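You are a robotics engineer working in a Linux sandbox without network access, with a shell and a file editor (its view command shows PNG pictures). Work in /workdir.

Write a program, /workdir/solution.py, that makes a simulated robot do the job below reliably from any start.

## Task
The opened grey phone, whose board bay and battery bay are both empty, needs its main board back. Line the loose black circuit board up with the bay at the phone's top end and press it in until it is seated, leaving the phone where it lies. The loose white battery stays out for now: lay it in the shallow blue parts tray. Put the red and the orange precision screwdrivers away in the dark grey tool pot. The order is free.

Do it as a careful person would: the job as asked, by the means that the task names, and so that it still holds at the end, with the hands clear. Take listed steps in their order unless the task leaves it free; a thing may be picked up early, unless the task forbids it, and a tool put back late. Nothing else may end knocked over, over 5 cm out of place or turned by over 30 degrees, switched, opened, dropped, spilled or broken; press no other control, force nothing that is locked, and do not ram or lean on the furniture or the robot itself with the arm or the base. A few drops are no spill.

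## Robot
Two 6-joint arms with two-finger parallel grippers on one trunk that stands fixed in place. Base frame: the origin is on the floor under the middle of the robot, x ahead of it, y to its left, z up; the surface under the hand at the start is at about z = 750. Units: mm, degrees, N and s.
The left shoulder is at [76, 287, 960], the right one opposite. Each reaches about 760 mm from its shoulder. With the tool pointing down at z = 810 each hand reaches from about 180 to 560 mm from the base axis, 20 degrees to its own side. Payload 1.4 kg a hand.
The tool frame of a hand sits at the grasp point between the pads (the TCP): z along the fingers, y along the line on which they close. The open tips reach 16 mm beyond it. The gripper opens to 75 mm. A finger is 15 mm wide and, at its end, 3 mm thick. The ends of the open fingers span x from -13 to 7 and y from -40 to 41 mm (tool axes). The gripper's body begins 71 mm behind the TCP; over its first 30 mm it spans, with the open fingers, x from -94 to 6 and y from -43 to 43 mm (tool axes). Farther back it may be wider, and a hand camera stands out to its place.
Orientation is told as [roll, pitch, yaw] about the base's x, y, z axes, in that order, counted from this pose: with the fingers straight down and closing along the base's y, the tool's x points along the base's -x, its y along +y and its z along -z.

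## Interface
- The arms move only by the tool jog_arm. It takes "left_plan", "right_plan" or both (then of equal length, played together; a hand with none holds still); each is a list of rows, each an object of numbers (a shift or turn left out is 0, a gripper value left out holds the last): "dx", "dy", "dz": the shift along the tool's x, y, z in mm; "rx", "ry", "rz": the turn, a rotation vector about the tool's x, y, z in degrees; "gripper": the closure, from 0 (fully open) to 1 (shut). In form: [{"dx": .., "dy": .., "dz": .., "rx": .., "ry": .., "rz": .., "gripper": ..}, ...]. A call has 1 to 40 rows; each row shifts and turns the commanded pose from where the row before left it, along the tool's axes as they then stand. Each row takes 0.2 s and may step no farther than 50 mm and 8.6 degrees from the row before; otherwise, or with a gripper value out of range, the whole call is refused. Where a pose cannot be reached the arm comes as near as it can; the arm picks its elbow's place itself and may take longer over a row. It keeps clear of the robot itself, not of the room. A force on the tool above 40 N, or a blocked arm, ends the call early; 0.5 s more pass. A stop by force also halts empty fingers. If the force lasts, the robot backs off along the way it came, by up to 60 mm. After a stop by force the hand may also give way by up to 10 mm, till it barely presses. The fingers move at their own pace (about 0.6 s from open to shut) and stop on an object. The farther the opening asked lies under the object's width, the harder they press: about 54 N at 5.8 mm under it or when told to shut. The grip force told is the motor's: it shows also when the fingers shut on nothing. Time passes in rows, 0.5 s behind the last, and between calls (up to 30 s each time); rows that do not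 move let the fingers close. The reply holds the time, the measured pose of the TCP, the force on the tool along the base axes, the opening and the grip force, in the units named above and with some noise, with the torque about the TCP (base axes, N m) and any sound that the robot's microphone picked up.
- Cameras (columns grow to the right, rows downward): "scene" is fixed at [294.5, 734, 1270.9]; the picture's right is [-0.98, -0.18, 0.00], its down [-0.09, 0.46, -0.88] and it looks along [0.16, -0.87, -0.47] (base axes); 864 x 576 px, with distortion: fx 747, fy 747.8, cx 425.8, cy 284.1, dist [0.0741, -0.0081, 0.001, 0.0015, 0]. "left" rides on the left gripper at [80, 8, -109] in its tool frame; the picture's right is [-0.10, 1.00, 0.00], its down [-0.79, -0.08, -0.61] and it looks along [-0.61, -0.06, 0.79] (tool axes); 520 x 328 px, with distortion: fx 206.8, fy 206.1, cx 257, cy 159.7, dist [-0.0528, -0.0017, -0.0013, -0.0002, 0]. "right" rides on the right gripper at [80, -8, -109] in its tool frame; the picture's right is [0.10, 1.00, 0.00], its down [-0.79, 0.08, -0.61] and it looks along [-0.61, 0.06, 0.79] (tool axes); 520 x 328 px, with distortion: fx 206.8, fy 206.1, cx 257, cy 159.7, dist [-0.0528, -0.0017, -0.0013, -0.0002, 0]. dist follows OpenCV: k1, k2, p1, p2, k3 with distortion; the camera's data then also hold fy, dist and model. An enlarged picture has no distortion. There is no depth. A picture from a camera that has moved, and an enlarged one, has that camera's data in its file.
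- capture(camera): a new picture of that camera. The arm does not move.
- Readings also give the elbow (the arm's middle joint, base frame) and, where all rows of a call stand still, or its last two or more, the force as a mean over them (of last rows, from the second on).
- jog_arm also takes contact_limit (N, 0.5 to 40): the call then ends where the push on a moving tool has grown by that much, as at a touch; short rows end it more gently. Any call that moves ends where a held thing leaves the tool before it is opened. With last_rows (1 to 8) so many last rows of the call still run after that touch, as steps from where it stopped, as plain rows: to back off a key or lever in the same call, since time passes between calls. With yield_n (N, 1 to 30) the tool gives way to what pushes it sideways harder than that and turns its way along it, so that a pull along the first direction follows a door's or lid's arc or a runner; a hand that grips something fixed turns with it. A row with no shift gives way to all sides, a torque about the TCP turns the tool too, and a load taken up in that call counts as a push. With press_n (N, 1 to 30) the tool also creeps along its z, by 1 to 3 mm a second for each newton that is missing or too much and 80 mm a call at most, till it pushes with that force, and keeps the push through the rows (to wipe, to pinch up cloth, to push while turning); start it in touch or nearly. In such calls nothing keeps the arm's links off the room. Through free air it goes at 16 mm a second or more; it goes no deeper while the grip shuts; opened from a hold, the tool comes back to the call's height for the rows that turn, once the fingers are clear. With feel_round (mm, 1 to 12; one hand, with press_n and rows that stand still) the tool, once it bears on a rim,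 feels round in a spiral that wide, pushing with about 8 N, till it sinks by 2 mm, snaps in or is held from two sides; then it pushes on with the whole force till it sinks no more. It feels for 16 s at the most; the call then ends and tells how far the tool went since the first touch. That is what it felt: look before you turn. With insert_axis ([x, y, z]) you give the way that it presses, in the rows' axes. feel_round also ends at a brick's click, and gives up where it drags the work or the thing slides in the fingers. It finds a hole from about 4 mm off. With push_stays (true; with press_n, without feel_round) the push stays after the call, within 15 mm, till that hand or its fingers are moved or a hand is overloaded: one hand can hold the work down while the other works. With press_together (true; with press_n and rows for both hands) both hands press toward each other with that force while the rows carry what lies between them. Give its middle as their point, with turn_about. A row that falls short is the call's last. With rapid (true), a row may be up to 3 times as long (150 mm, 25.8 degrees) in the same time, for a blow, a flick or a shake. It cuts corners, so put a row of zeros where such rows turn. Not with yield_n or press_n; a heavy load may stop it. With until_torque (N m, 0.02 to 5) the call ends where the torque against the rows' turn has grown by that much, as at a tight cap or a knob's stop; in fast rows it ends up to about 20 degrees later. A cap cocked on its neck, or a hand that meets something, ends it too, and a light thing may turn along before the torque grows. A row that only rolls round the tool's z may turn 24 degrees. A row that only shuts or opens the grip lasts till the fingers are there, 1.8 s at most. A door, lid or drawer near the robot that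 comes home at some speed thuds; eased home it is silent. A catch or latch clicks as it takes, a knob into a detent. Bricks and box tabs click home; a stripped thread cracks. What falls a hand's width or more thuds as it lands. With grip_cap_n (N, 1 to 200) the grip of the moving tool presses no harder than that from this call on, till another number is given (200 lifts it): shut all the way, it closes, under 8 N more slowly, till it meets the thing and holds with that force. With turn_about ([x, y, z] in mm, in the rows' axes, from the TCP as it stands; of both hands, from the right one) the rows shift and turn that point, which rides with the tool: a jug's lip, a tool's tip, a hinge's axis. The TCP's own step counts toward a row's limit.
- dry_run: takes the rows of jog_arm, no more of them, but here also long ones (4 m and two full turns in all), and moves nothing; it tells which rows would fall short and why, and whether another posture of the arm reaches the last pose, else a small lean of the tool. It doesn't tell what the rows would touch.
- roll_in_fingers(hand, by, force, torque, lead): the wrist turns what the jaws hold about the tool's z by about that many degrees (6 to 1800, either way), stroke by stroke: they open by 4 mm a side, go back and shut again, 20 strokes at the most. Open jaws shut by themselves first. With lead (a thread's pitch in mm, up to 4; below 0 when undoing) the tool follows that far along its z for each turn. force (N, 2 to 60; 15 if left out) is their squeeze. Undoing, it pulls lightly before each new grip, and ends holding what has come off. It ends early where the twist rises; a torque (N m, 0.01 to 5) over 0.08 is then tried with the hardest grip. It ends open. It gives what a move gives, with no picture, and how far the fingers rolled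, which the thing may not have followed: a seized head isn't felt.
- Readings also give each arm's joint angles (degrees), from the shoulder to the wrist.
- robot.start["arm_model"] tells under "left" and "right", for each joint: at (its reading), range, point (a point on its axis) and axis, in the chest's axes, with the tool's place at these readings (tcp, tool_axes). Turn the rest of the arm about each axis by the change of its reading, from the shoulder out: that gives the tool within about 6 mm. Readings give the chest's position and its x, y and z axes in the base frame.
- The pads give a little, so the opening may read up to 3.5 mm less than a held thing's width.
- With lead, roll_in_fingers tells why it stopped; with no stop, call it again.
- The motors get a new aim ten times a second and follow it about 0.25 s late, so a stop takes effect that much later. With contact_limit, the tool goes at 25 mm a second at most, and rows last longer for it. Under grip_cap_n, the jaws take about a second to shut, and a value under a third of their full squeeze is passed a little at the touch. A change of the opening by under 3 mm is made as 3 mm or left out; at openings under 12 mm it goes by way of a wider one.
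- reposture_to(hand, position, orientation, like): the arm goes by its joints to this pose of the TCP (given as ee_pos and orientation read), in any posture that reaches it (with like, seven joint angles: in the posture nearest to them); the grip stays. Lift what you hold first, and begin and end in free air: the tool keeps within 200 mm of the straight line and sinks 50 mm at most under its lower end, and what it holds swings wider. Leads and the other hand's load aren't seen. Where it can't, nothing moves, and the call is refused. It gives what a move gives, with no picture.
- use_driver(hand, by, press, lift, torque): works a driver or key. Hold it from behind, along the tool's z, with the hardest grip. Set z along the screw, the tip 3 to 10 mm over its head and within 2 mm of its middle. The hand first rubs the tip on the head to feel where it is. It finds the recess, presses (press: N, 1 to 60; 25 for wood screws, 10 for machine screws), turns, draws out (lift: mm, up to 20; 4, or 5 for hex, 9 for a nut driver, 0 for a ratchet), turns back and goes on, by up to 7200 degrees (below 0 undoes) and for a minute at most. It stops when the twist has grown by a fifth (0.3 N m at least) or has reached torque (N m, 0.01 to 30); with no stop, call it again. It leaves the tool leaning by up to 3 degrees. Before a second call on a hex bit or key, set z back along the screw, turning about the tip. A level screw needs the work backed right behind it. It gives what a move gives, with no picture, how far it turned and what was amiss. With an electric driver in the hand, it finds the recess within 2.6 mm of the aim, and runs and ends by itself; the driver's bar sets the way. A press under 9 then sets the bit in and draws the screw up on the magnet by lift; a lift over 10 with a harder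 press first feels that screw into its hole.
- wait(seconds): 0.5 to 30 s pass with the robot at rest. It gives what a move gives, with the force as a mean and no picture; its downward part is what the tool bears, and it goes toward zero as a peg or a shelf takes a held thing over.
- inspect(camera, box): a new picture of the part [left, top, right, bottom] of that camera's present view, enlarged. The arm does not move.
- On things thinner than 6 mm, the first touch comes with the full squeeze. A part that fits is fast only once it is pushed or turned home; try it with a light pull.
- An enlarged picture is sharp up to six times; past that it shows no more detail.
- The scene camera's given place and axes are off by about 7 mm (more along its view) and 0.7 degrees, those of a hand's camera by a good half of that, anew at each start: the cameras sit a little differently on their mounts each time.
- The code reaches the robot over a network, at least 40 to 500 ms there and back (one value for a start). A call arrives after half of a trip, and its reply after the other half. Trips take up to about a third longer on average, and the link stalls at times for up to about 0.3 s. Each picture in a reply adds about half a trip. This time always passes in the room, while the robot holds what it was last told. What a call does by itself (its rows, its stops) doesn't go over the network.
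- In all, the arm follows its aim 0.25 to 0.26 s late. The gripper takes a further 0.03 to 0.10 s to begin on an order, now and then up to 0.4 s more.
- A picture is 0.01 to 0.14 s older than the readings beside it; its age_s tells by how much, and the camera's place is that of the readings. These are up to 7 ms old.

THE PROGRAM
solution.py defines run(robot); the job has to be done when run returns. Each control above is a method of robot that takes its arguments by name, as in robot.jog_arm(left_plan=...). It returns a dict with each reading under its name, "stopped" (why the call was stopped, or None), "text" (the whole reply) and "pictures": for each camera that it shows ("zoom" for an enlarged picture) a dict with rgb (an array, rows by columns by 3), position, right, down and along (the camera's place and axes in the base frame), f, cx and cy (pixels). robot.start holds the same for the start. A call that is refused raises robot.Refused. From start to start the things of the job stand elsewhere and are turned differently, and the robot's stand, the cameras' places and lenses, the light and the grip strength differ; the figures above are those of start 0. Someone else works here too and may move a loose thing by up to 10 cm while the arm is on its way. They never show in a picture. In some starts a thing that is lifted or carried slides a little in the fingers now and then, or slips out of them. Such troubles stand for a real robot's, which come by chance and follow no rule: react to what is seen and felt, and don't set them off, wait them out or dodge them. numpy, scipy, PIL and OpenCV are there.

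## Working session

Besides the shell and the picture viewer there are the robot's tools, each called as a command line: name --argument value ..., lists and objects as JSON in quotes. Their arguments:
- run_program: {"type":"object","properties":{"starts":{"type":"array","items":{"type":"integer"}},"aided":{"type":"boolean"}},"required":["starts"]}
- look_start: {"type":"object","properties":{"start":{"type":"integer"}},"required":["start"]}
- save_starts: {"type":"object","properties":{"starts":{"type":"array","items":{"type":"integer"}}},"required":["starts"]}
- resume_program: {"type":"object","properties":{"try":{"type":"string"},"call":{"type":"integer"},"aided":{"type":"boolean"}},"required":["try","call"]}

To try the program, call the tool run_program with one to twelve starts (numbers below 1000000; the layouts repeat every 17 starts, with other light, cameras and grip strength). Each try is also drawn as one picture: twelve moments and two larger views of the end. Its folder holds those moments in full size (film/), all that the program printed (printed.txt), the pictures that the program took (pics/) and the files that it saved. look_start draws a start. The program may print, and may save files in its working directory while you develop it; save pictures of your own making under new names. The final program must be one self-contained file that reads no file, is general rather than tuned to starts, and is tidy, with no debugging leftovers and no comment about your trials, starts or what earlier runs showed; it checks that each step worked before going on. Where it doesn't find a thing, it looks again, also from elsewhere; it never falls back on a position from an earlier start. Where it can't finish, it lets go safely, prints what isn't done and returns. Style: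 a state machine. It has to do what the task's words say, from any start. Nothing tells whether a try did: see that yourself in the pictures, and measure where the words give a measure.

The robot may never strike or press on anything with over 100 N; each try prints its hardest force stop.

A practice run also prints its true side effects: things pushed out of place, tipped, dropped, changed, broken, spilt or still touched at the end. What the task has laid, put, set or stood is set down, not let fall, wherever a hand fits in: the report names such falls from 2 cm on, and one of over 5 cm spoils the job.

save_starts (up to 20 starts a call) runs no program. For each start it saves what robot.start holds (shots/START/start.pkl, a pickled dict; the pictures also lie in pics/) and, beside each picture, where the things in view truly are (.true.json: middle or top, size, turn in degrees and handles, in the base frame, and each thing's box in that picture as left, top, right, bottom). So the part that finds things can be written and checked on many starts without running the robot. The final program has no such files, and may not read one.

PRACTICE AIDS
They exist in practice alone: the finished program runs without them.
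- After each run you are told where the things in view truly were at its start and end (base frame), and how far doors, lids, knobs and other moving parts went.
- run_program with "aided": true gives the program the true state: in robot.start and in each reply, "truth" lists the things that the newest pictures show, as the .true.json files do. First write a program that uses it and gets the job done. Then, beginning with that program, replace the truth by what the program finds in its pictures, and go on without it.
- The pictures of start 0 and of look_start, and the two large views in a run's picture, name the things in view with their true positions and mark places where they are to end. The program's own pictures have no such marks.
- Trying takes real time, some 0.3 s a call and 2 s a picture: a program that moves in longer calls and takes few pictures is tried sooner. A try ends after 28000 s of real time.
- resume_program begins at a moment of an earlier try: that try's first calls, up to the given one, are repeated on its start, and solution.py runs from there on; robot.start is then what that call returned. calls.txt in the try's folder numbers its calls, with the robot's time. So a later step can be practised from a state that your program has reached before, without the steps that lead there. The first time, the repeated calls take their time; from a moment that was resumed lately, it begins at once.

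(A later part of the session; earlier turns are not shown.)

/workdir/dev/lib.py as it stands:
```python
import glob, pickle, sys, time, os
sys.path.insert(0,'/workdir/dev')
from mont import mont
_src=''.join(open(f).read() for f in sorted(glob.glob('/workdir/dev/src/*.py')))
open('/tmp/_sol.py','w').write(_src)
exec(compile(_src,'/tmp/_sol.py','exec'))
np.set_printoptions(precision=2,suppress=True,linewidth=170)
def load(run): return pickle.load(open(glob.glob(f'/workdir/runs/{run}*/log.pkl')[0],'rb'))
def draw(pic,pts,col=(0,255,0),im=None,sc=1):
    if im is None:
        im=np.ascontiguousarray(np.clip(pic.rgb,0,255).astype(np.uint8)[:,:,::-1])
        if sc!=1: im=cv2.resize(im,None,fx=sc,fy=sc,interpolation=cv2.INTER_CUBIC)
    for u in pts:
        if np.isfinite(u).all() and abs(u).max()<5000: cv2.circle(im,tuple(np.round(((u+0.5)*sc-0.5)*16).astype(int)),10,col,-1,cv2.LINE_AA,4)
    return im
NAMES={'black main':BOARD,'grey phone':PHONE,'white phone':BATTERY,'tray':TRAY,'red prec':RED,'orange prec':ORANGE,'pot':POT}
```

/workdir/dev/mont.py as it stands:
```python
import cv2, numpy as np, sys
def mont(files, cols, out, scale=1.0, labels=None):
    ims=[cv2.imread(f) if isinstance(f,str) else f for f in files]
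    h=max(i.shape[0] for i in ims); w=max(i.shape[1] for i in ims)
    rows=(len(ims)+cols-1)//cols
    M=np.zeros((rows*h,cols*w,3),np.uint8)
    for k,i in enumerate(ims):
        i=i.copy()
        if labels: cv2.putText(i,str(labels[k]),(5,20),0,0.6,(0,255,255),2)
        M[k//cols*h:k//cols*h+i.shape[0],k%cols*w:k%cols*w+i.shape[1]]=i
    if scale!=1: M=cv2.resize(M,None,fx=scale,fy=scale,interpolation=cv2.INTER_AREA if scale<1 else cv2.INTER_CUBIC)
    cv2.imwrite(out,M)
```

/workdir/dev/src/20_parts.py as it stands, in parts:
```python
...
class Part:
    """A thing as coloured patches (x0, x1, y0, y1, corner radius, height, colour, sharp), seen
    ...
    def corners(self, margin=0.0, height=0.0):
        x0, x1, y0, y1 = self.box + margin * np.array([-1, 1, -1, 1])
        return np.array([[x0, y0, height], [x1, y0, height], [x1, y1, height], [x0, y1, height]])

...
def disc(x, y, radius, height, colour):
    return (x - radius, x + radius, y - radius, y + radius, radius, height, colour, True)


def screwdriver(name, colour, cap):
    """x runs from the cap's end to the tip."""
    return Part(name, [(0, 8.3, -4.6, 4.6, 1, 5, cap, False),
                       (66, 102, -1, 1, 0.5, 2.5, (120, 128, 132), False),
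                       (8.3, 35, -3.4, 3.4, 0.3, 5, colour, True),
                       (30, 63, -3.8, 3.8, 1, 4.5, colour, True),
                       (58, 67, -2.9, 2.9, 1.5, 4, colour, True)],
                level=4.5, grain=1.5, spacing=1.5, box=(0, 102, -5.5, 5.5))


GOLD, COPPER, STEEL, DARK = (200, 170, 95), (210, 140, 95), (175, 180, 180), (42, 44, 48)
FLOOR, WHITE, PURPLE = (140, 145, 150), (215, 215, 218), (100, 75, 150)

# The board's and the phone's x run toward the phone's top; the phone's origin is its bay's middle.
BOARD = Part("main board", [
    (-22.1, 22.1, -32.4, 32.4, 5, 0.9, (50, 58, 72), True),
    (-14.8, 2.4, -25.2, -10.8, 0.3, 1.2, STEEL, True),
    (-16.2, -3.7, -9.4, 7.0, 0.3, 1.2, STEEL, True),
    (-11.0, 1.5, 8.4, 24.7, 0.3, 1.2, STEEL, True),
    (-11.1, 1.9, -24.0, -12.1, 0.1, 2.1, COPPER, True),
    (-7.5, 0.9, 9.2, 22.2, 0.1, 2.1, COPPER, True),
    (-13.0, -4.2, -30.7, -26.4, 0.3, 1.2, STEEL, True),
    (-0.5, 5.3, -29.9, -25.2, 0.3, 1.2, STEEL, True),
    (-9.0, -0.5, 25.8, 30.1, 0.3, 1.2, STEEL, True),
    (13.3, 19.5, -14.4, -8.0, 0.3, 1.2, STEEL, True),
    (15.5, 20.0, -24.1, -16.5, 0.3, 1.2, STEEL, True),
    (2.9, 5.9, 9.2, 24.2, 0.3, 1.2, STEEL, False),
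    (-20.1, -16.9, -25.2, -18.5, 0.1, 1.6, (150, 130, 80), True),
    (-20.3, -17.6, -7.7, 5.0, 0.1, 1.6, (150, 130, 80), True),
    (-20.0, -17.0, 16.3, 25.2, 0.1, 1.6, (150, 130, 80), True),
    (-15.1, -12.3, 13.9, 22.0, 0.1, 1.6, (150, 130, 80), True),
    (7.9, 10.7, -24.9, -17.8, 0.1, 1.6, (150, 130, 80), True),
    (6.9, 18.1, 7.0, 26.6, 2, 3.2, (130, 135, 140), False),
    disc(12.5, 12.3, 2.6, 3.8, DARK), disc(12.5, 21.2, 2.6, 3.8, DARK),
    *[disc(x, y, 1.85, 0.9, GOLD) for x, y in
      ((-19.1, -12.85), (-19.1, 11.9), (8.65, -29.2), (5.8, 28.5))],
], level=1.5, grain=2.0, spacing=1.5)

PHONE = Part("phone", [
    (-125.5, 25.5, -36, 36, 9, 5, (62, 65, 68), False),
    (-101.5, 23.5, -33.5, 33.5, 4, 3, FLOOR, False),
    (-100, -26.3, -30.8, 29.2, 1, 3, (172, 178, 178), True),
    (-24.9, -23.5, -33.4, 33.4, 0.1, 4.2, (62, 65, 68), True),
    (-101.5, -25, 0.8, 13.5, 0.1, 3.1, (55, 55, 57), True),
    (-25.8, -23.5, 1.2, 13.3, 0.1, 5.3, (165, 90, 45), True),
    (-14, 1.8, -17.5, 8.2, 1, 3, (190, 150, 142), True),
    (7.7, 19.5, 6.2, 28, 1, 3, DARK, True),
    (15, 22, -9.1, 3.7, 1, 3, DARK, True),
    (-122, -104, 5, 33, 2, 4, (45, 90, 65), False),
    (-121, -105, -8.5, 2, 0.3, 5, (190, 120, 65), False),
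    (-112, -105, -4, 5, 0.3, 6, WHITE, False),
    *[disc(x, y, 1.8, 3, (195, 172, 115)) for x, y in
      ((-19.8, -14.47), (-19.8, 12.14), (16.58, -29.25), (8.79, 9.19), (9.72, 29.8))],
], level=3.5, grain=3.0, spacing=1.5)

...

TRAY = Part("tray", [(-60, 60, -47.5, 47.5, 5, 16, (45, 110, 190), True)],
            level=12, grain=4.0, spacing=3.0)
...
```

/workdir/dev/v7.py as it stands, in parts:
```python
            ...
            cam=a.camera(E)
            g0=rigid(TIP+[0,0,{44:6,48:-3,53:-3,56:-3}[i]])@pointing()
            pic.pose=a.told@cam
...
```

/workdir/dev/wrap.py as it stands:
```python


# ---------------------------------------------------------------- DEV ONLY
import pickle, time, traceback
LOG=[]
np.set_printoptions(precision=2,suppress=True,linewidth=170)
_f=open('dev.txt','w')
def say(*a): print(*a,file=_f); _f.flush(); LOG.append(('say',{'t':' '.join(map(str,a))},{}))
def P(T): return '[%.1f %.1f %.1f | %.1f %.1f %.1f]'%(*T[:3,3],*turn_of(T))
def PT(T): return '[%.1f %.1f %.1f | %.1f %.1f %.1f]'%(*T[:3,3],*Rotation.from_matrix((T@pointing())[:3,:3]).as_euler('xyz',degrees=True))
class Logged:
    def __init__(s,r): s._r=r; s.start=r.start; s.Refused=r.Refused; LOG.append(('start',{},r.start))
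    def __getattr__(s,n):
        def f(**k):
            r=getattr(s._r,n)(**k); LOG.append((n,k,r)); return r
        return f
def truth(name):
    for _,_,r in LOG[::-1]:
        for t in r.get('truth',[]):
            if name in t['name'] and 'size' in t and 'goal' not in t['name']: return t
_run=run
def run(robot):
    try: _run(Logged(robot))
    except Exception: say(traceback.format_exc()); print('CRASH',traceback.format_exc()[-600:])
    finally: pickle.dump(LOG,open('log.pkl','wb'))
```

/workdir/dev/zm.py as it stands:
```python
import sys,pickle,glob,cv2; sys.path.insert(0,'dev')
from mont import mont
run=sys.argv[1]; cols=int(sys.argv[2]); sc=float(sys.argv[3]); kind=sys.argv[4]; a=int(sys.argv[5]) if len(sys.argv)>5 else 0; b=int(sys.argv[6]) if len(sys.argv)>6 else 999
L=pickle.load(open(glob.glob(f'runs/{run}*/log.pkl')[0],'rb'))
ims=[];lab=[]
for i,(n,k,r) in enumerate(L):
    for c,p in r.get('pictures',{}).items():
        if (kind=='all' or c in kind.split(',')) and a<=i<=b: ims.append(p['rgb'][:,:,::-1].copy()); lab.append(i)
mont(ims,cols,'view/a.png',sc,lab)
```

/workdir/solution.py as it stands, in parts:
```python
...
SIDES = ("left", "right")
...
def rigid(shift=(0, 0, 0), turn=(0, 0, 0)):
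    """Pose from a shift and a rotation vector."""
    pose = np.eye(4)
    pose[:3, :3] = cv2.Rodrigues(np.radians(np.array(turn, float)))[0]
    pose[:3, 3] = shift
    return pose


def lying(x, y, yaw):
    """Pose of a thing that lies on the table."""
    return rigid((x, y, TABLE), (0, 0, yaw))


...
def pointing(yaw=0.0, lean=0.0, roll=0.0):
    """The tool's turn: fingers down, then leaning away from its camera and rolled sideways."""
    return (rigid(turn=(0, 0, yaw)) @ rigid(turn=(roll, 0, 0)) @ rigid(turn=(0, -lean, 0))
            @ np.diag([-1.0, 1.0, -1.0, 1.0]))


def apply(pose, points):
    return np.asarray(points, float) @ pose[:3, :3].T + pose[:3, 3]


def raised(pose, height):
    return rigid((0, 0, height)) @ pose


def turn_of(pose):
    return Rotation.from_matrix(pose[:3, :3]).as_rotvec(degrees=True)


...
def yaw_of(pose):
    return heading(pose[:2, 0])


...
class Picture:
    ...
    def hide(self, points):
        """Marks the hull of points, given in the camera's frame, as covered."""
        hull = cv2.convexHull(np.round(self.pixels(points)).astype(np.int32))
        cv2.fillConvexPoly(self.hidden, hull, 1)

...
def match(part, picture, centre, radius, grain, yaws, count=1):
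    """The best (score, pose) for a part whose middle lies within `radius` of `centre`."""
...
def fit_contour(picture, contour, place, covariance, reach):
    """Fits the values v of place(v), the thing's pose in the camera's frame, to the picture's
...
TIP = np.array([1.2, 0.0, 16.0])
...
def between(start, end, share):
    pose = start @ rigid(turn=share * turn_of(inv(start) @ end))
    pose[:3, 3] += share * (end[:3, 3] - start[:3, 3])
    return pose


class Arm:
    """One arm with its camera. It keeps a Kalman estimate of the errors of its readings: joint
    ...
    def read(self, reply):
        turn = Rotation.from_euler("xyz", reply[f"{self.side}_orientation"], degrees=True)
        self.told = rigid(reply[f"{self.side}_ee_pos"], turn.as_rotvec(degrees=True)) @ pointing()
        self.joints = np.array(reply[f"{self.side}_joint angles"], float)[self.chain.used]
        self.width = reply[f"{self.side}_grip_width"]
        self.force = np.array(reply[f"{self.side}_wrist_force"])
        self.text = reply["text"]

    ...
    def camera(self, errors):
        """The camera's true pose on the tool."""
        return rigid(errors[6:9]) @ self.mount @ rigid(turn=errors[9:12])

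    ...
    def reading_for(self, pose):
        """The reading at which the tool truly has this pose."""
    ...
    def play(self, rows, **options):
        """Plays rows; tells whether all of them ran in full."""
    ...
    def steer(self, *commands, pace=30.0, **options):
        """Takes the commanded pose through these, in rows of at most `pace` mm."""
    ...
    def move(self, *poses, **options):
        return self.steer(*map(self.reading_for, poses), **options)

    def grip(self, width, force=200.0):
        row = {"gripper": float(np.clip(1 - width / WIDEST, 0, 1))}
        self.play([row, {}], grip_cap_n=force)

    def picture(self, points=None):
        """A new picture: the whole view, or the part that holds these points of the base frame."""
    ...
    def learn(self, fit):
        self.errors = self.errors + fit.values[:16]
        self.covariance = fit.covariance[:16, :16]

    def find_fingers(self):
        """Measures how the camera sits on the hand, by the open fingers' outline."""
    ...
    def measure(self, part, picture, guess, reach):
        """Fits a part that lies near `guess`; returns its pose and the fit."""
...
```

```bash
cd /workdir && python3 - <<'EOF'
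s=open('dev/src/20_parts.py').read()
a=s.index("BOARD = Part("); b=s.index("TRAY = Part(")
new='''BOARD = Part("main board", [
    (-23, 23, -33.4, 33.4, 5, 0.3, (50, 58, 72), True),
    *plates(1.3, STEEL, (-15.9, 2.2, -25.9, -10.9), (-17.4, -4.3, -9.7, 7.4), (-11.9, 1.1, 8.7, 25.7)),
    *plates(2.3, COPPER, (-11.9, 1.6, -24.7, -12.3), (-8, 0.4, 9.6, 22.9)),
    *plates(1.2, STEEL, (-13.8, -4.7, -31.7, -27.1), (-1, 5.3, -30.9, -25.7), (-9.9, -0.8, 26.8, 31.4),
            (13.2, 20.4, -14.8, -8.2), (15.8, 20.5, -24.9, -16.9)),
    *plates(1.8, BRASS, (-21.2, -18.2, -26.3, -18.7), (-21.4, -18.9, -7.9, 5.6), (-20.9, -18.4, 16.8, 26.4),
            (-16, -13.5, 14.3, 22.9), (7.8, 10.4, -25.8, -18.1)),
    (2.6, 5.7, 9.7, 25.2, 0.3, 1.2, STEEL, False),
    (6.7, 18.2, 7.5, 27.6, 2, 3.2, (130, 135, 140), False),
    *[disc(12.8, y, 2.5, 3.3, DARK) for y in (12.75, 22)],
    *[disc(x, y, 1.95, 1, GOLD) for x, y in ((-20.1, -13.05), (-20.1, 12.75), (8.7, -29.85), (5.7, 29.65))],
], level=1.5, grain=2.0, spacing=1.5)

PHONE = Part("phone", [
    (-126.5, 25.7, -36, 36, 9, 5, FRAME, False),
    (-102, 23.6, -33.7, 33.7, 4, 3, FLOOR, False),
    (-100.7, -26.45, -31.15, 29.65, 1, 3, (172, 178, 178), True),
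    *plates(3.5, FRAME, (-24.55, -23.2, -33.6, 33.6)),
    *plates(3, (55, 55, 57), (-102, -25, 0.8, 13.75)),
    *plates(5.5, (165, 90, 45), (-25.7, -23.45, 1.25, 13.25)),
    (-14.1, 1.9, -17.75, 8.3, 1, 3, (190, 150, 142), True),
    (7.8, 19.7, 6.3, 28.15, 1, 3, DARK, True),
    (15.25, 22.2, -9.1, 3.65, 1, 3, DARK, True),
    (-123, -105, 5, 33, 2, 4, (45, 90, 65), False),
    (-122, -106, -8.5, 2, 0.3, 5, (190, 120, 65), False),
    (-113, -106, -4, 5, 0.3, 6, WHITE, False),
    *[disc(x, y, 1.78, 3, GOLD) for x, y in
      ((-19.95, -14.65), (-19.95, 12.25), (16.8, -29.55), (8.95, 9.3), (9.85, 30.05))],
], level=3.5, grain=3.0, spacing=1.5)

BATTERY = Part("battery", [
    (-31, 31, -36.3, 36.3, 2, 4, WHITE, True),
    (-30.2, -19.3, -36.2, 36.2, 0.5, 4, PURPLE, True),
    (-28, -22, -18, 18, 0.5, 4, (150, 135, 180), False),
    (-11, 23, 10, 18.5, 0.5, 4, (165, 155, 190), False),
    (-14, 26, 26, 32, 0.5, 4, (135, 135, 138), False),
], level=4, grain=2.5, spacing=2.0)

'''
s=s[:a]+new+s[b:]
s=s.replace('''def screwdriver(''','''def plates(height, colour, *boxes):
    return [(*box, 0.2, height, colour, True) for box in boxes]


def screwdriver(''')
s=s.replace('''GOLD, COPPER, STEEL, DARK = (200, 170, 95), (210, 140, 95), (175, 180, 180), (42, 44, 48)
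FLOOR, WHITE, PURPLE = (140, 145, 150), (215, 215, 218), (100, 75, 150)''','''GOLD, BRASS, COPPER, STEEL = (200, 170, 100), (150, 130, 80), (210, 140, 95), (175, 180, 180)
DARK, FRAME, FLOOR, WHITE, PURPLE = (42, 44, 48), (62, 65, 68), (140, 145, 150), (215, 215, 218), (100, 75, 150)''')
open('dev/src/20_parts.py','w').write(s)
EOF
sed -i 's/{44:6,48:-3,53:-3,56:-3}/{44:9,48:0,53:0,56:0}/' dev/v7.py; python3 dev/v7.py
cat > dev/e7.py <<'EOF'
def run(robot):
    A={h:Arm(robot,h) for h in SIDES}; a=A['left']; b=A['right']
    a.play([{}])
    bat=truth('white phone')['centre']
    tp={BATTERY:lying(bat[0],bat[1],0),PHONE:lying(bat[0]-148,bat[1]+119,0),BOARD:lying(bat[0]-11,bat[1]+259,0)}
    def at(p,**k): return rigid(p)@pointing(**k)
    def look(a,part,guess,tag=''):
        pts=part.corners(10) if part is not PHONE else np.array([[x,y,3] for x in(-45,30) for y in(-42,42)])
        pic=a.picture(apply(guess,pts)); LOG[-1][1]['thing']=part.name
        if grasp is not None: pic.hide(apply(inv(a.camera(a.errors))@grasp,np.vstack([BOARD.corners(0.5,-1),BOARD.corners(0.5,3)])))
        if tag!='near': guess=match(part,pic,apply(guess,[*part.middle,0])[:2],25,part.grain*0.6,yaw_of(guess)+np.arange(-9,10,3))[0][1]
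        pose,f=a.measure(part,pic,guess,4 if tag!='near' else 2)
        say(len(LOG)-1,tag,part.name,'%.2f %.2f'%(f.support,f.shown),P(pose),np.sqrt(np.diag(f.covariance))[13:])
        if f.support>0.6: a.learn(f)
        return pose,pic
    grasp=None
    b.move(at((250,-300,1000))); a.move(at((300,150,1000)))
    say(a.find_fingers(),a.errors)
    def settle(a,pose,n=3,tol=0):
        for _ in range(n):
            want=a.reading_for(pose); e=want@inv(a.told)
            if norm((inv(pose)@a.pose)[:2,3])<tol and abs(turn_of(inv(pose)@a.pose)[2])<0.6: break
            a.steer(between(a.command,e@a.command,0.8))
            say('   settle',P(inv(pose)@a.pose),a.joints)
    g=tp[BOARD]
    G=lambda g,h: g@rigid((0,0,h))@pointing()@rigid(-TIP)
    a.move(G(g,45)); g,_=look(a,BOARD,g)
    a.move(G(g,10)); settle(a,G(g,10),2); g,_=look(a,BOARD,g)
    settle(a,G(g,6),1)
    a.steer(raised(a.command,-18),pace=5); g,_=look(a,BOARD,g);say('down',P(inv(G(g,0))@a.pose),a.force)
    a.grip(0,15); grasp=inv(a.pose)@g
    a.steer(raised(a.command,50),pace=8)
    def held(grasp):
        pic=a.picture(apply(a.pose@grasp,BOARD.corners(8))); cam=a.camera(a.errors)
        f=fit_contour(pic,BOARD.contour,lambda v:inv(cam)@grasp@rigid(v[:3],v[3:]),np.diag(np.array([3,2,2,1,4,2.])**2),3)
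        grasp=grasp@rigid(f.values[:3],f.values[3:]); say('held %.2f'%f.support,P(grasp@pointing())); return grasp
    grasp=held(grasp)
    p=tp[PHONE]
    B=lambda p,x,h,y=0: p@rigid((x,y,h))@inv(grasp)
    a.move(B(p,40,35)); p,_=look(a,PHONE,p)
    a.move(B(p,40,14)); p,_=look(a,PHONE,p)
    off={17:(0,0),26:(0,1.5),19:(2.5,0)}.get(int(__import__('os').getcwd().split('start')[-1]),(0,0))
    a.move(B(p,0,11)); settle(a,B(p,off[0],10,off[1]),4,0.6); grasp=held(grasp); p,_=look(a,PHONE,p,'near')
    say('board in bay',P(inv(p)@a.pose@grasp))
    settle(a,B(p,off[0],7,off[1]),6,0.5); p,_=look(a,PHONE,p,'near')
    say('board in bay',P(inv(p)@a.pose@grasp),a.force,truth('black main'))
    for _ in range(3):
        a.steer(raised(a.command,-3)); say('board in bay',P(inv(p)@a.pose@grasp),a.force)
    p,_=look(a,PHONE,p,'near'); say('board in bay',P(inv(p)@a.pose@grasp),a.force,truth('black main'))
    a.grip(69); say(a.width,a.text[:150]); g0=grasp; grasp=held(grasp); say('board in bay',P(inv(p)@a.pose@grasp),truth('black main'))
    a.steer(raised(a.command,35),pace=8); a.grip(0,200)
    def seat():
        pic=a.picture(apply(p,np.array([[x,y,3] for x in(-45,30) for y in(-42,42)]))); cam=pic.pose
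        f=fit_contour(pic,BOARD.contour,lambda v:inv(cam)@p@rigid((0,0,3))@rigid(v[:3],v[3:]),np.diag(np.array([3,3,3,3,3,3.])**2),4)
        say('seat %.2f'%f.support,f.values,truth('black main'))
    a.move(G(p,30)@rigid((-20,0,0))); seat()
    a.move(G(p,15)); settle(a,G(p,12),1)
    for _ in range(12):
        ok=a.steer(raised(a.command,-5),pace=3); say('press',ok,P(inv(p)@a.pose@rigid(TIP))[:20],a.force,[l for l in a.text.split('\n') if 'ound' in l or 'heard' in l or 'click' in l])
        if not ok: break
    a.move(G(p,30),pace=10); a.move(G(p,30)@rigid((-20,0,0))); seat(); a.grip(75); a.move(G(p,45)); seat()
EOF
cat dev/src/*.py dev/e7.py dev/wrap.py > solution.py
```

```text
008_start17 4 74.9 0.8979591836734694 [-0.92  1.3   5.93 -0.22  0.26  0.56] [467.2 467.2]
44 74.9 fing 0.72 [ 0.3  -0.03  0.09 -0.13  0.04 -0.01] board 0.89 [-1.63 -2.24 25.82] [0.6  0.76 0.09] [739.9 739.9]
48 74.9 fing 0.51 [ 0.07 -0.09 -0.35 -0.07  0.01  0.22] board 0.88 [ 1.13 -0.28 15.42] [0.3  1.15 0.03] [709.1 709.1]
53 64.2 fing 0.55 [ 0.42  0.29 -0.79 -0.08 -0.07  0.03] board 0.85 [ 1.44  0.14 15.15] [-0.19  1.15  0.15] [672.2 672.2]
56 64.2 fing 0.60 [ 0.17  0.11 -0.44 -0.03 -0.02  0.03] board 0.83 [ 1.41  0.12 15.21] [-0.22  1.1   0.13] [620.8 620.8]
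008_start26 4 75.0 0.7653061224489796 [ 4.99 -1.47 -2.89  0.11 -0.01 -0.24] [463.7 463.7]
44 75.0 fing 0.83 [ 0.36 -0.08 -0.5  -0.07  0.05 -0.11] board 0.90 [-4.67 -1.53 21.71] [0.91 0.29 0.43] [819.5 819.5]
48 75.0 fing 0.71 [ 0.74  0.06 -1.12 -0.1   0.01 -0.25] board 0.90 [-4.78 -1.45 16.18] [0.96 0.09 0.31] [805.7 805.7]
53 64.5 fing 0.55 [ 0.45  0.35 -1.49  0.02 -0.08 -0.02] board 0.88 [-4.32  0.13 15.74] [0.16 0.06 0.19] [755. 755.]
56 64.5 fing 0.72 [ 0.25 -0.   -1.45  0.03  0.03  0.13] board 0.83 [-4.29  0.12 15.74] [0.22 0.17 0.21] [672.7 672.7]
```

run_program --starts '[17,26,19]' --aided true

```text
start 17: the program ran to its end; ended at 68 s after 63 calls; force stops 0; side effects: none; picture: runs/009_start17/film.png
truly, at the start (base frame, mm): red precision screwdriver middle [349.0, 206.0, 754.0], turned -90.0 degrees; grey tool pot middle [549.0, 218.0, 790.0], turned 36.0 degrees; orange precision screwdriver middle [464.0, -71.0, 755.0], turned -8.0 degrees; white phone battery middle [480.0, -149.0, 752.0], turned 0.0 degrees; blue parts tray top [320.0, -285.0, 752.0], turned -15.0 degrees; opened grey phone middle [282.0, -30.0, 753.0], turned -90.0 degrees; loudspeaker module middle [218.0, -50.0, 754.0], turned -90.0 degrees; blue parts tray middle [320.0, -285.0, 758.0], turned -11.0 degrees; blue bottle cap middle [588.0, 379.0, 1061.0], turned -50.0 degrees; large water bottle middle [588.0, 379.0, 907.0], turned -50.0 degrees; black main board middle [469.0, 110.0, 752.0], turned -90.0 degrees; short side strap middle [572.0, -359.0, 757.0]; used tissue wad middle [646.0, -101.0, 753.0]
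truly, at the end (base frame, mm): red precision screwdriver middle [349.0, 206.0, 754.0], turned -90.0 degrees; grey tool pot middle [549.0, 218.0, 790.0], turned 36.0 degrees; orange precision screwdriver middle [464.0, -71.0, 755.0], turned -8.0 degrees; white phone battery middle [480.0, -149.0, 752.0], turned 0.0 degrees; blue parts tray top [320.0, -285.0, 752.0], turned -15.0 degrees; opened grey phone middle [281.0, -29.0, 753.0], turned -90.0 degrees; black main board middle [331.0, -29.0, 757.0], turned -93.0 degrees; loudspeaker module middle [217.0, -49.0, 754.0], turned -90.0 degrees; blue parts tray middle [320.0, -285.0, 758.0], turned -11.0 degrees; used tissue wad middle [646.0, -101.0, 753.0]; green main board middle [666.0, -200.0, 755.0], turned 112.0 degrees; short side strap middle [572.0, -359.0, 757.0]; opened black phone middle [709.0, -183.0, 753.0], turned 112.0 degrees; black head mount plate middle [574.0, -395.0, 758.0], turned -86.0 degrees; blue pry stick middle [723.0, 115.0, 753.0], turned -120.0 degrees; black phone battery middle [719.0, -179.0, 755.0], turned 112.0 degrees

start 26: the program ran to its end; ended at 83 s after 64 calls; force stops 0; side effects: none; picture: runs/009_start26/film.png
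truly, at the start (base frame, mm): red precision screwdriver middle [299.0, 156.0, 754.0], turned -90.0 degrees; grey tool pot middle [502.0, 164.0, 790.0], turned 50.0 degrees; orange precision screwdriver middle [414.0, -121.0, 755.0], turned -8.0 degrees; white phone battery middle [430.0, -199.0, 752.0], turned 0.0 degrees; blue parts tray top [386.0, -320.0, 752.0], turned -26.0 degrees; opened grey phone middle [232.0, -80.0, 753.0], turned -90.0 degrees; loudspeaker module middle [168.0, -100.0, 754.0], turned -90.0 degrees; black main board middle [419.0, 60.0, 752.0], turned -90.0 degrees; blue parts tray middle [386.0, -320.0, 758.0], turned -23.0 degrees; blue bottle cap middle [538.0, 329.0, 1061.0], turned -50.0 degrees; large water bottle middle [538.0, 329.0, 907.0], turned -50.0 degrees; used tissue wad middle [596.0, -151.0, 753.0]; short side strap middle [522.0, -409.0, 757.0]; green main board middle [616.0, -250.0, 755.0], turned 112.0 degrees
truly, at the end (base frame, mm): red precision screwdriver middle [299.0, 156.0, 754.0], turned -90.0 degrees; grey tool pot middle [502.0, 164.0, 790.0], turned 50.0 degrees; orange precision screwdriver middle [414.0, -121.0, 755.0], turned -8.0 degrees; white phone battery middle [430.0, -199.0, 752.0], turned 0.0 degrees; blue parts tray top [386.0, -320.0, 752.0], turned -26.0 degrees; opened grey phone middle [200.0, -77.0, 753.0], turned -89.0 degrees; black main board middle [283.0, -80.0, 757.0], turned -91.0 degrees; loudspeaker module middle [136.0, -97.0, 754.0], turned -89.0 degrees; blue parts tray middle [386.0, -320.0, 758.0], turned -23.0 degrees; used tissue wad middle [596.0, -151.0, 753.0]; green main board middle [616.0, -250.0, 755.0], turned 112.0 degrees; short side strap middle [522.0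, -409.0, 757.0]; black head mount plate middle [524.0, -445.0, 758.0], turned -86.0 degrees; opened black phone middle [659.0, -233.0, 753.0], turned 112.0 degrees; blue pry stick middle [673.0, 65.0, 753.0], turned -120.0 degrees; black phone battery middle [669.0, -229.0, 755.0], turned 112.0 degrees

start 19: the program ran to its end; ended at 58 s after 63 calls; force stops 1, the hardest at 40 N; side effects: tool pot tipped; tool pot was pushed out of place; picture: runs/009_start19/film.png
truly, at the start (base frame, mm): red precision screwdriver middle [399.0, 256.0, 754.0], turned -90.0 degrees; grey tool pot middle [604.0, 237.0, 790.0], turned 45.0 degrees; orange precision screwdriver middle [514.0, -21.0, 755.0], turned -8.0 degrees; white phone battery middle [530.0, -99.0, 752.0], turned 0.0 degrees; blue parts tray top [423.0, -151.0, 752.0], turned 99.0 degrees; opened grey phone middle [332.0, 20.0, 753.0], turned -90.0 degrees; loudspeaker module middle [268.0, 0.0, 754.0], turned -90.0 degrees; blue parts tray middle [423.0, -151.0, 758.0], turned 103.0 degrees; black main board middle [519.0, 160.0, 752.0], turned -90.0 degrees; blue bottle cap middle [638.0, 429.0, 1061.0], turned -50.0 degrees
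truly, at the end (base frame, mm): red precision screwdriver middle [399.0, 256.0, 754.0], turned -90.0 degrees; grey tool pot middle [610.0, 200.0, 784.0], turned -14.0 degrees; orange precision screwdriver middle [514.0, -21.0, 755.0], turned -8.0 degrees; white phone battery middle [530.0, -99.0, 752.0], turned 0.0 degrees; blue parts tray top [423.0, -151.0, 752.0], turned 99.0 degrees; opened grey phone middle [332.0, 20.0, 753.0], turned -90.0 degrees; loudspeaker module middle [268.0, 0.0, 754.0], turned -90.0 degrees; blue parts tray middle [423.0, -151.0, 758.0], turned 103.0 degrees; black main board middle [519.0, 160.0, 752.0], turned -90.0 degrees; used tissue wad middle [696.0, -51.0, 753.0]; green main board middle [716.0, -150.0, 755.0], turned 112.0 degrees; short side strap middle [622.0, -309.0, 757.0]; opened black phone middle [759.0, -133.0, 753.0], turned 112.0 degrees; blue pry stick middle [773.0, 165.0, 753.0], turned -120.0 degrees; small black screwdriver middle [754.0, 193.0, 753.0], turned 58.0 degrees; fingerprint sensor middle [793.0, -36.0, 751.0], turned -65.0 degrees
truly, parts that move: grey phone power key slides from 0 (shut) to 1 (open) mm: -0 at the start, -0 to -0 on the way, -0 at the end
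```

```bash
cd /workdir && cut -c1-190 runs/009_start17/dev.txt | sed "s/'name': 'black main board', //; s/'size': \[65.0, 44.0, 4.0\], //"; echo; tail -38 runs/009_start26/dev.txt | cut -c1-190| sed "s/'name': 'black main board', //; s/'size': \[65.0, 44.0, 4.0\], //"; head -12 runs/009_start19/dev.txt | cut -c1-150; python3 dev/zm.py 009_start17 4 0.9 zoom 20 999
```

```text
True [ 0.    0.    0.    0.    0.    0.   -0.92  1.31  5.93 -0.22  0.25  0.56  0.    0.    0.    0.  ]
7  main board 0.94 1.00 [474.5 106.7 750.0 | 0.0 0.0 -1.9] [0.39 0.4  1.48 0.26 0.12 0.23]
   settle [-1.5 -0.2 -0.7 | 0.2 -0.1 -0.4] [22.9 63.  55.1 63.1 90.7 21.3]
   settle [-1.9 -1.4 -0.8 | 0.2 -0.3 0.0] [23.  63.  54.9 63.  90.8 21.1]
14  main board 0.91 1.00 [473.1 104.7 750.0 | 0.0 0.0 -2.2] [0.39 0.39 1.39 0.17 0.08 0.23]
   settle [0.3 2.2 0.4 | -0.3 0.1 -0.1] [23.1 63.1 56.1 62.4 91.2 21.1]
19  main board 0.90 0.99 [472.1 103.8 750.0 | 0.0 0.0 -2.4] [0.38 0.38 1.37 0.16 0.08 0.22]
down [-0.4 2.5 0.9 | -0.2 0.3 -0.1] [1.5 0.3 4.8]
held 0.87 [2.0 0.1 15.1 | -0.2 -0.3 -0.2]
27  phone 0.96 0.66 [333.2 -34.0 750.0 | 0.0 0.0 -2.0] [0.37 0.36 1.14 0.17 0.14 0.19]
30  phone 0.97 0.62 [332.4 -34.7 750.0 | 0.0 0.0 -2.2] [0.36 0.36 1.13 0.14 0.16 0.19]
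   settle [0.7 2.0 2.4 | -0.3 0.4 0.1] [46.3 53.9 73.8 53.9 90.5 43.9]
   settle [1.8 0.9 1.8 | -0.2 0.1 0.2] [46.6 53.7 74.2 53.6 90.6 44.1]
   settle [2.0 1.2 1.7 | -0.3 0.2 0.2] [46.6 53.7 74.1 53.7 90.6 44.1]
   settle [0.8 -0.3 0.6 | 0.1 -0.2 -0.1] [46.5 53.4 74.2 53.3 90.6 44.4]
held 0.89 [1.9 0.1 14.9 | 0.0 -0.7 -0.4]
43 near phone 0.79 0.36 [331.1 -36.0 750.0 | 0.0 0.0 -2.3] [0.35 0.37 1.06 0.15 0.12 0.23]
board in bay [0.6 1.2 9.0 | -0.3 -0.6 0.4]
   settle [-2.4 -1.0 -6.0 | 0.5 -0.7 -0.4] [46.6 53.5 73.2 54.1 90.5 44.4]
   settle [-3.0 -2.4 -5.7 | 0.9 -0.8 -0.2] [46.6 53.5 73.2 53.7 90.3 44.2]
   settle [0.6 -0.6 -0.9 | -0.0 -0.0 -0.1] [46.8 54.4 72.8 54.4 90.3 44.2]
   settle [0.4 -0.6 -1.1 | -0.0 -0.0 -0.1] [46.7 54.3 72.8 54.4 90.3 44.2]
   settle [0.2 -0.2 -0.9 | -0.0 -0.0 -0.1] [46.7 54.4 72.8 54.4 90.3 44.2]
56 near phone 0.79 0.36 [330.9 -35.7 750.0 | 0.0 0.0 -2.4] [0.34 0.37 1.06 0.14 0.12 0.22]
board in bay [0.0 -0.4 8.1 | 0.0 -0.0 0.1] [-3.   3.6  0.1] {'centre': [330.0, -30.0, 759.0], 'yaw': -90.0, 'tilt': 0, 'foot_top_z': [7
board in bay [0.5 -0.3 7.6 | 0.0 -0.0 0.1] [-3.9  5.1  2.1]
board in bay [0.6 -0.5 7.5 | -0.1 -0.0 0.1] [-3.9  3.7  2.6]
board in bay [0.6 -0.5 7.3 | -0.1 -0.0 0.0] [-1.2  2.3  3.6]
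65 near phone 0.79 0.36 [331.3 -35.8 750.0 | 0.0 0.0 -2.3] [0.33 0.36 1.06 0.14 0.11 0.21]
board in bay [0.1 -0.4 7.6 | -0.1 -0.0 0.0] [-1.2  2.3  3.6] {'centre': [330.0, -30.0, 759.0], 'yaw': -90.0, 'tilt': 0, 'foot_top_z': [
69.2 clock: 40.6
left_ee_pos: [332.2, -31.6, 773.2]
left_orientation: [1.2, 0.9, -2.8]
left_wrist_force: [-1.7, 2.0, 4.4]
left_mean force: [-1.64, 1.82, 4.
held 0.91 [0.9 -1.8 16.5 | 1.1 -2.1 0.7]
board in bay [1.0 -2.4 6.1 | -1.2 -1.4 -1.3] {'centre': [331.0, -32.0, 757.0], 'yaw': -92.0, 'tilt': 2, 'foot_top_z': [753.0, 761.0]}
seat 0.37 [ 1.84  2.73  1.   -7.52  1.82 -2.54] {'centre': [331.0, -29.0, 757.0], 'yaw': -93.0, 'tilt': 1, 'foot_top_z': [754.0, 760.0]
   settle [2.1 0.8 1.8 | -0.3 0.5 0.1] [46.9 53.4 73.9 54.3 90.6 44.6]
press True [-0.9 -0.2 9.5 | -0. [ 0.4  1.3 -0.8] []
press True [-0.2 -0.7 8.4 | -0. [ 4.1 -3.1  2.9] []
press True [-0.2 -0.9 8.1 | -0. [ 1.3 -0.9  2.9] []
press True [-0.1 -0.9 7.9 | -0. [ 1.3 -0.7  5.4] []
press True [-0.1 -1.0 7.7 | -0. [ 3.5 -2.5  7.2] []
press True [-0.4 -1.2 7.4 | -0. [-0.3  0.4  9.3] []
press True [-0.3 -1.2 7.3 | -0. [-0.5  1.6  9.9] []
press True [-0.4 -1.3 7.0 | -0. [-2.3  5.3 12.2] []
press True [-0.7 -1.4 6.8 | -0. [-1.3  3.1 15.2] []
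press True [-0.7 -1.5 6.6 | -0. [-1.3  5.  16. ] []
press True [-0.5 -1.1 6.1 | -0. [-5.6  6.1 19.7] []
press True [-0.7 -1.3 6.0 | -0. [-2.4  5.4 19. ] []
seat 0.37 [-1.02  3.15  5.09 -4.91  1.48 -0.49] {'centre': [331.0, -29.0, 757.0], 'yaw': -93.0, 'tilt': 1, 'foot_top_z': [754.0, 760.0]
seat 0.80 [ 0.93  0.44  4.04 -1.27  1.05 -3.36] {'centre': [331.0, -29.0, 757.0], 'yaw': -93.0, 'tilt': 1, 'foot_top_z': [754.0, 760.0]

43 near phone 0.15 0.39 [289.8 -79.6 750.0 | 0.0 0.0 -0.1] [0.36 0.36 1.11 0.26 0.19 0.29]
board in bay [-0.2 3.7 14.4 | -0.6 1.1 1.7]
   settle [-0.0 -0.7 -6.2 | 1.0 0.2 -0.6] [53.9 53.2 73.5 52.5 85.6 54.7]
   settle [1.1 -1.1 -2.9 | 0.5 -0.2 -0.0] [54.2 53.6 73.5 52.3 86.3 54.5]
   settle [0.9 -1.2 -1.1 | -0.1 0.2 0.1] [54.2 54.5 72.3 53.2 86.3 54.4]
   settle [0.1 -0.9 -1.1 | 0.0 0.2 0.1] [54.1 54.5 72.3 53.2 86.3 54.3]
   settle [-0.4 -1.1 -1.3 | 0.2 -0.0 -0.0] [54.1 54.3 72.6 52.7 86.4 54.4]
   settle [-0.3 -0.5 -0.8 | 0.2 -0.0 0.1] [54.1 54.3 72.8 52.6 86.3 54.2]
58 near phone 0.16 0.36 [290.0 -79.5 750.0 | 0.0 0.0 -0.2] [0.37 0.37 1.12 0.36 0.23 0.33]
board in bay [0.1 0.8 7.8 | -0.2 -0.0 0.1] [-2.7  3.3  2.8] {'centre': [284.0, -84.0, 758.0], 'yaw': -92.0, 'tilt': 0, 'foot_top_z': [7
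board in bay [0.2 0.6 7.7 | -0.2 -0.0 0.1] [-1.8  2.   2.8]
board in bay [0.0 0.2 7.3 | -0.2 -0.0 0.1] [-1.7  2.9  4.5]
board in bay [0.0 0.2 7.1 | -0.2 -0.0 0.1] [-3.1  3.   6.4]
67 near phone 0.33 0.23 [292.1 -77.7 750.0 | 0.0 0.0 2.2] [0.38 0.37 1.34 0.58 0.38 0.29]
board in bay [-2.2 -1.4 7.1 | -0.2 -0.0 -2.3] [-3.1  3.   6.4] {'centre': [284.0, -84.0, 758.0], 'yaw': -92.0, 'tilt': 0, 'foot_top_z':
69.3 clock: 50.2
left_ee_pos: [283.3, -87.3, 772.9]
left_orientation: [-3.0, 2.3, 0.1]
left_wrist_force: [-0.4, 1.7, 3.5]
left_mean force: [-0.79, 0.96, 3.
held 0.86 [3.0 2.2 13.1 | -0.6 12.5 0.4]
board in bay [-2.4 -1.7 5.9 | -0.0 11.6 -2.4] {'centre': [284.0, -84.0, 757.0], 'yaw': -92.0, 'tilt': 12, 'foot_top_z': [750.0, 764.0]}
seat 0.83 [-1.81  2.93  4.14 -0.69 10.55 -2.  ] {'centre': [284.0, -79.0, 757.0], 'yaw': -91.0, 'tilt': 11, 'foot_top_z': [750.0, 763.0
   settle [-1.4 0.7 1.9 | -0.3 0.1 0.0] [53.4 54.6 71.5 54.4 86.2 55.5]
press True [0.2 -0.2 9.9 | -0.1 [ 2.9 -2.7  0.5] []
press True [0.1 -0.3 9.7 | -0.0 [ 5.1 -3.8  1.1] []
press True [-0.1 -0.4 9.3 | 0.2 [ 4.1 -5.2  2.5] []
press True [-0.1 -0.5 9.0 | 0.0 [ 4.9 -4.4  4.7] []
press True [0.0 -0.3 8.6 | 0.0  [ 1.  -0.5  6.8] []
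press True [-0.2 -0.5 8.1 | -0. [ 1.4 -0.8  8. ] []
press True [-0.3 -0.8 7.7 | -0. [0.5 1.  9.9] []
press True [-0.5 -0.9 7.5 | -0. [ 2.4  1.6 12. ] []
press True [-0.6 -1.0 7.2 | -0. [-0.8  2.4 13.7] []
press True [-0.6 -0.8 6.7 | -0. [ 1.2  1.  16.2] []
press True [-0.5 -0.7 6.4 | -0. [ 0.3  1.4 16.3] []
press True [-0.6 -0.9 6.2 | -0. [-0.3  3.3 18.7] []
seat 0.83 [-1.54  3.57  3.21 -0.48 10.6  -1.97] {'centre': [283.0, -80.0, 757.0], 'yaw': -91.0, 'tilt': 11, 'foot_top_z': [750.0, 763.0
seat 0.86 [-3.59  1.99  3.53 -0.58 10.72 -2.11] {'centre': [283.0, -80.0, 757.0], 'yaw': -91.0, 'tilt': 11, 'foot_top_z': [750.0, 763.0
True [ 0.    0.    0.    0.    0.    0.    0.2  -1.77 -0.87 -0.14  0.02  0.13  0.    0.    0.    0.  ]
7  main board 0.96 1.00 [520.2 165.5 750.0 | 0.0 0.0 1.7] [0.39 0.4  1.48 0.25 0.12 0.24]
   settle [-3.3 -2.1 -12.0 | -0.2 -1.2 -0.0] [15.  71.1 35.8 71.6 88.7 16.7]
   settle [-3.8 -2.0 -11.8 | -0.2 -1.4 -0.0] [15.  71.1 35.9 71.4 88.7 16.7]
14  main board 0.96 1.00 [520.0 165.0 750.0 | 0.0 0.0 1.9] [0.39 0.39 1.41 0.19 0.08 0.23]
   settle [-4.2 -1.4 -16.6 | -0.2 -1.6 0.1] [15.  70.7 37.  70.5 88.7 16.7]
19  main board 0.96 1.00 [519.7 165.2 750.0 | 0.0 0.0 1.8] [0.39 0.39 1.4  0.2  0.09 0.23]
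down [-7.1 -1.0 -21.8 | -0.6 -2.1 -0.1] [-11.1   0.7  16.8]
held 0.13 [12.0 0.3 23.7 | 0.2 1.4 1.1]
27  phone 0.99 0.58 [382.4 19.8 750.0 | 0.0 0.0 1.7] [0.38 0.37 1.15 0.18 0.16 0.19]
30  phone 0.99 0.51 [382.6 20.7 750.0 | 0.0 0.0 1.9] [0.37 0.36 1.13 0.14 0.18 0.19]
   settle [4.0 2.5 4.8 | -0.3 0.6 -0.1] [36.4 53.3 73.2 52.8 89.1 39.5]
```

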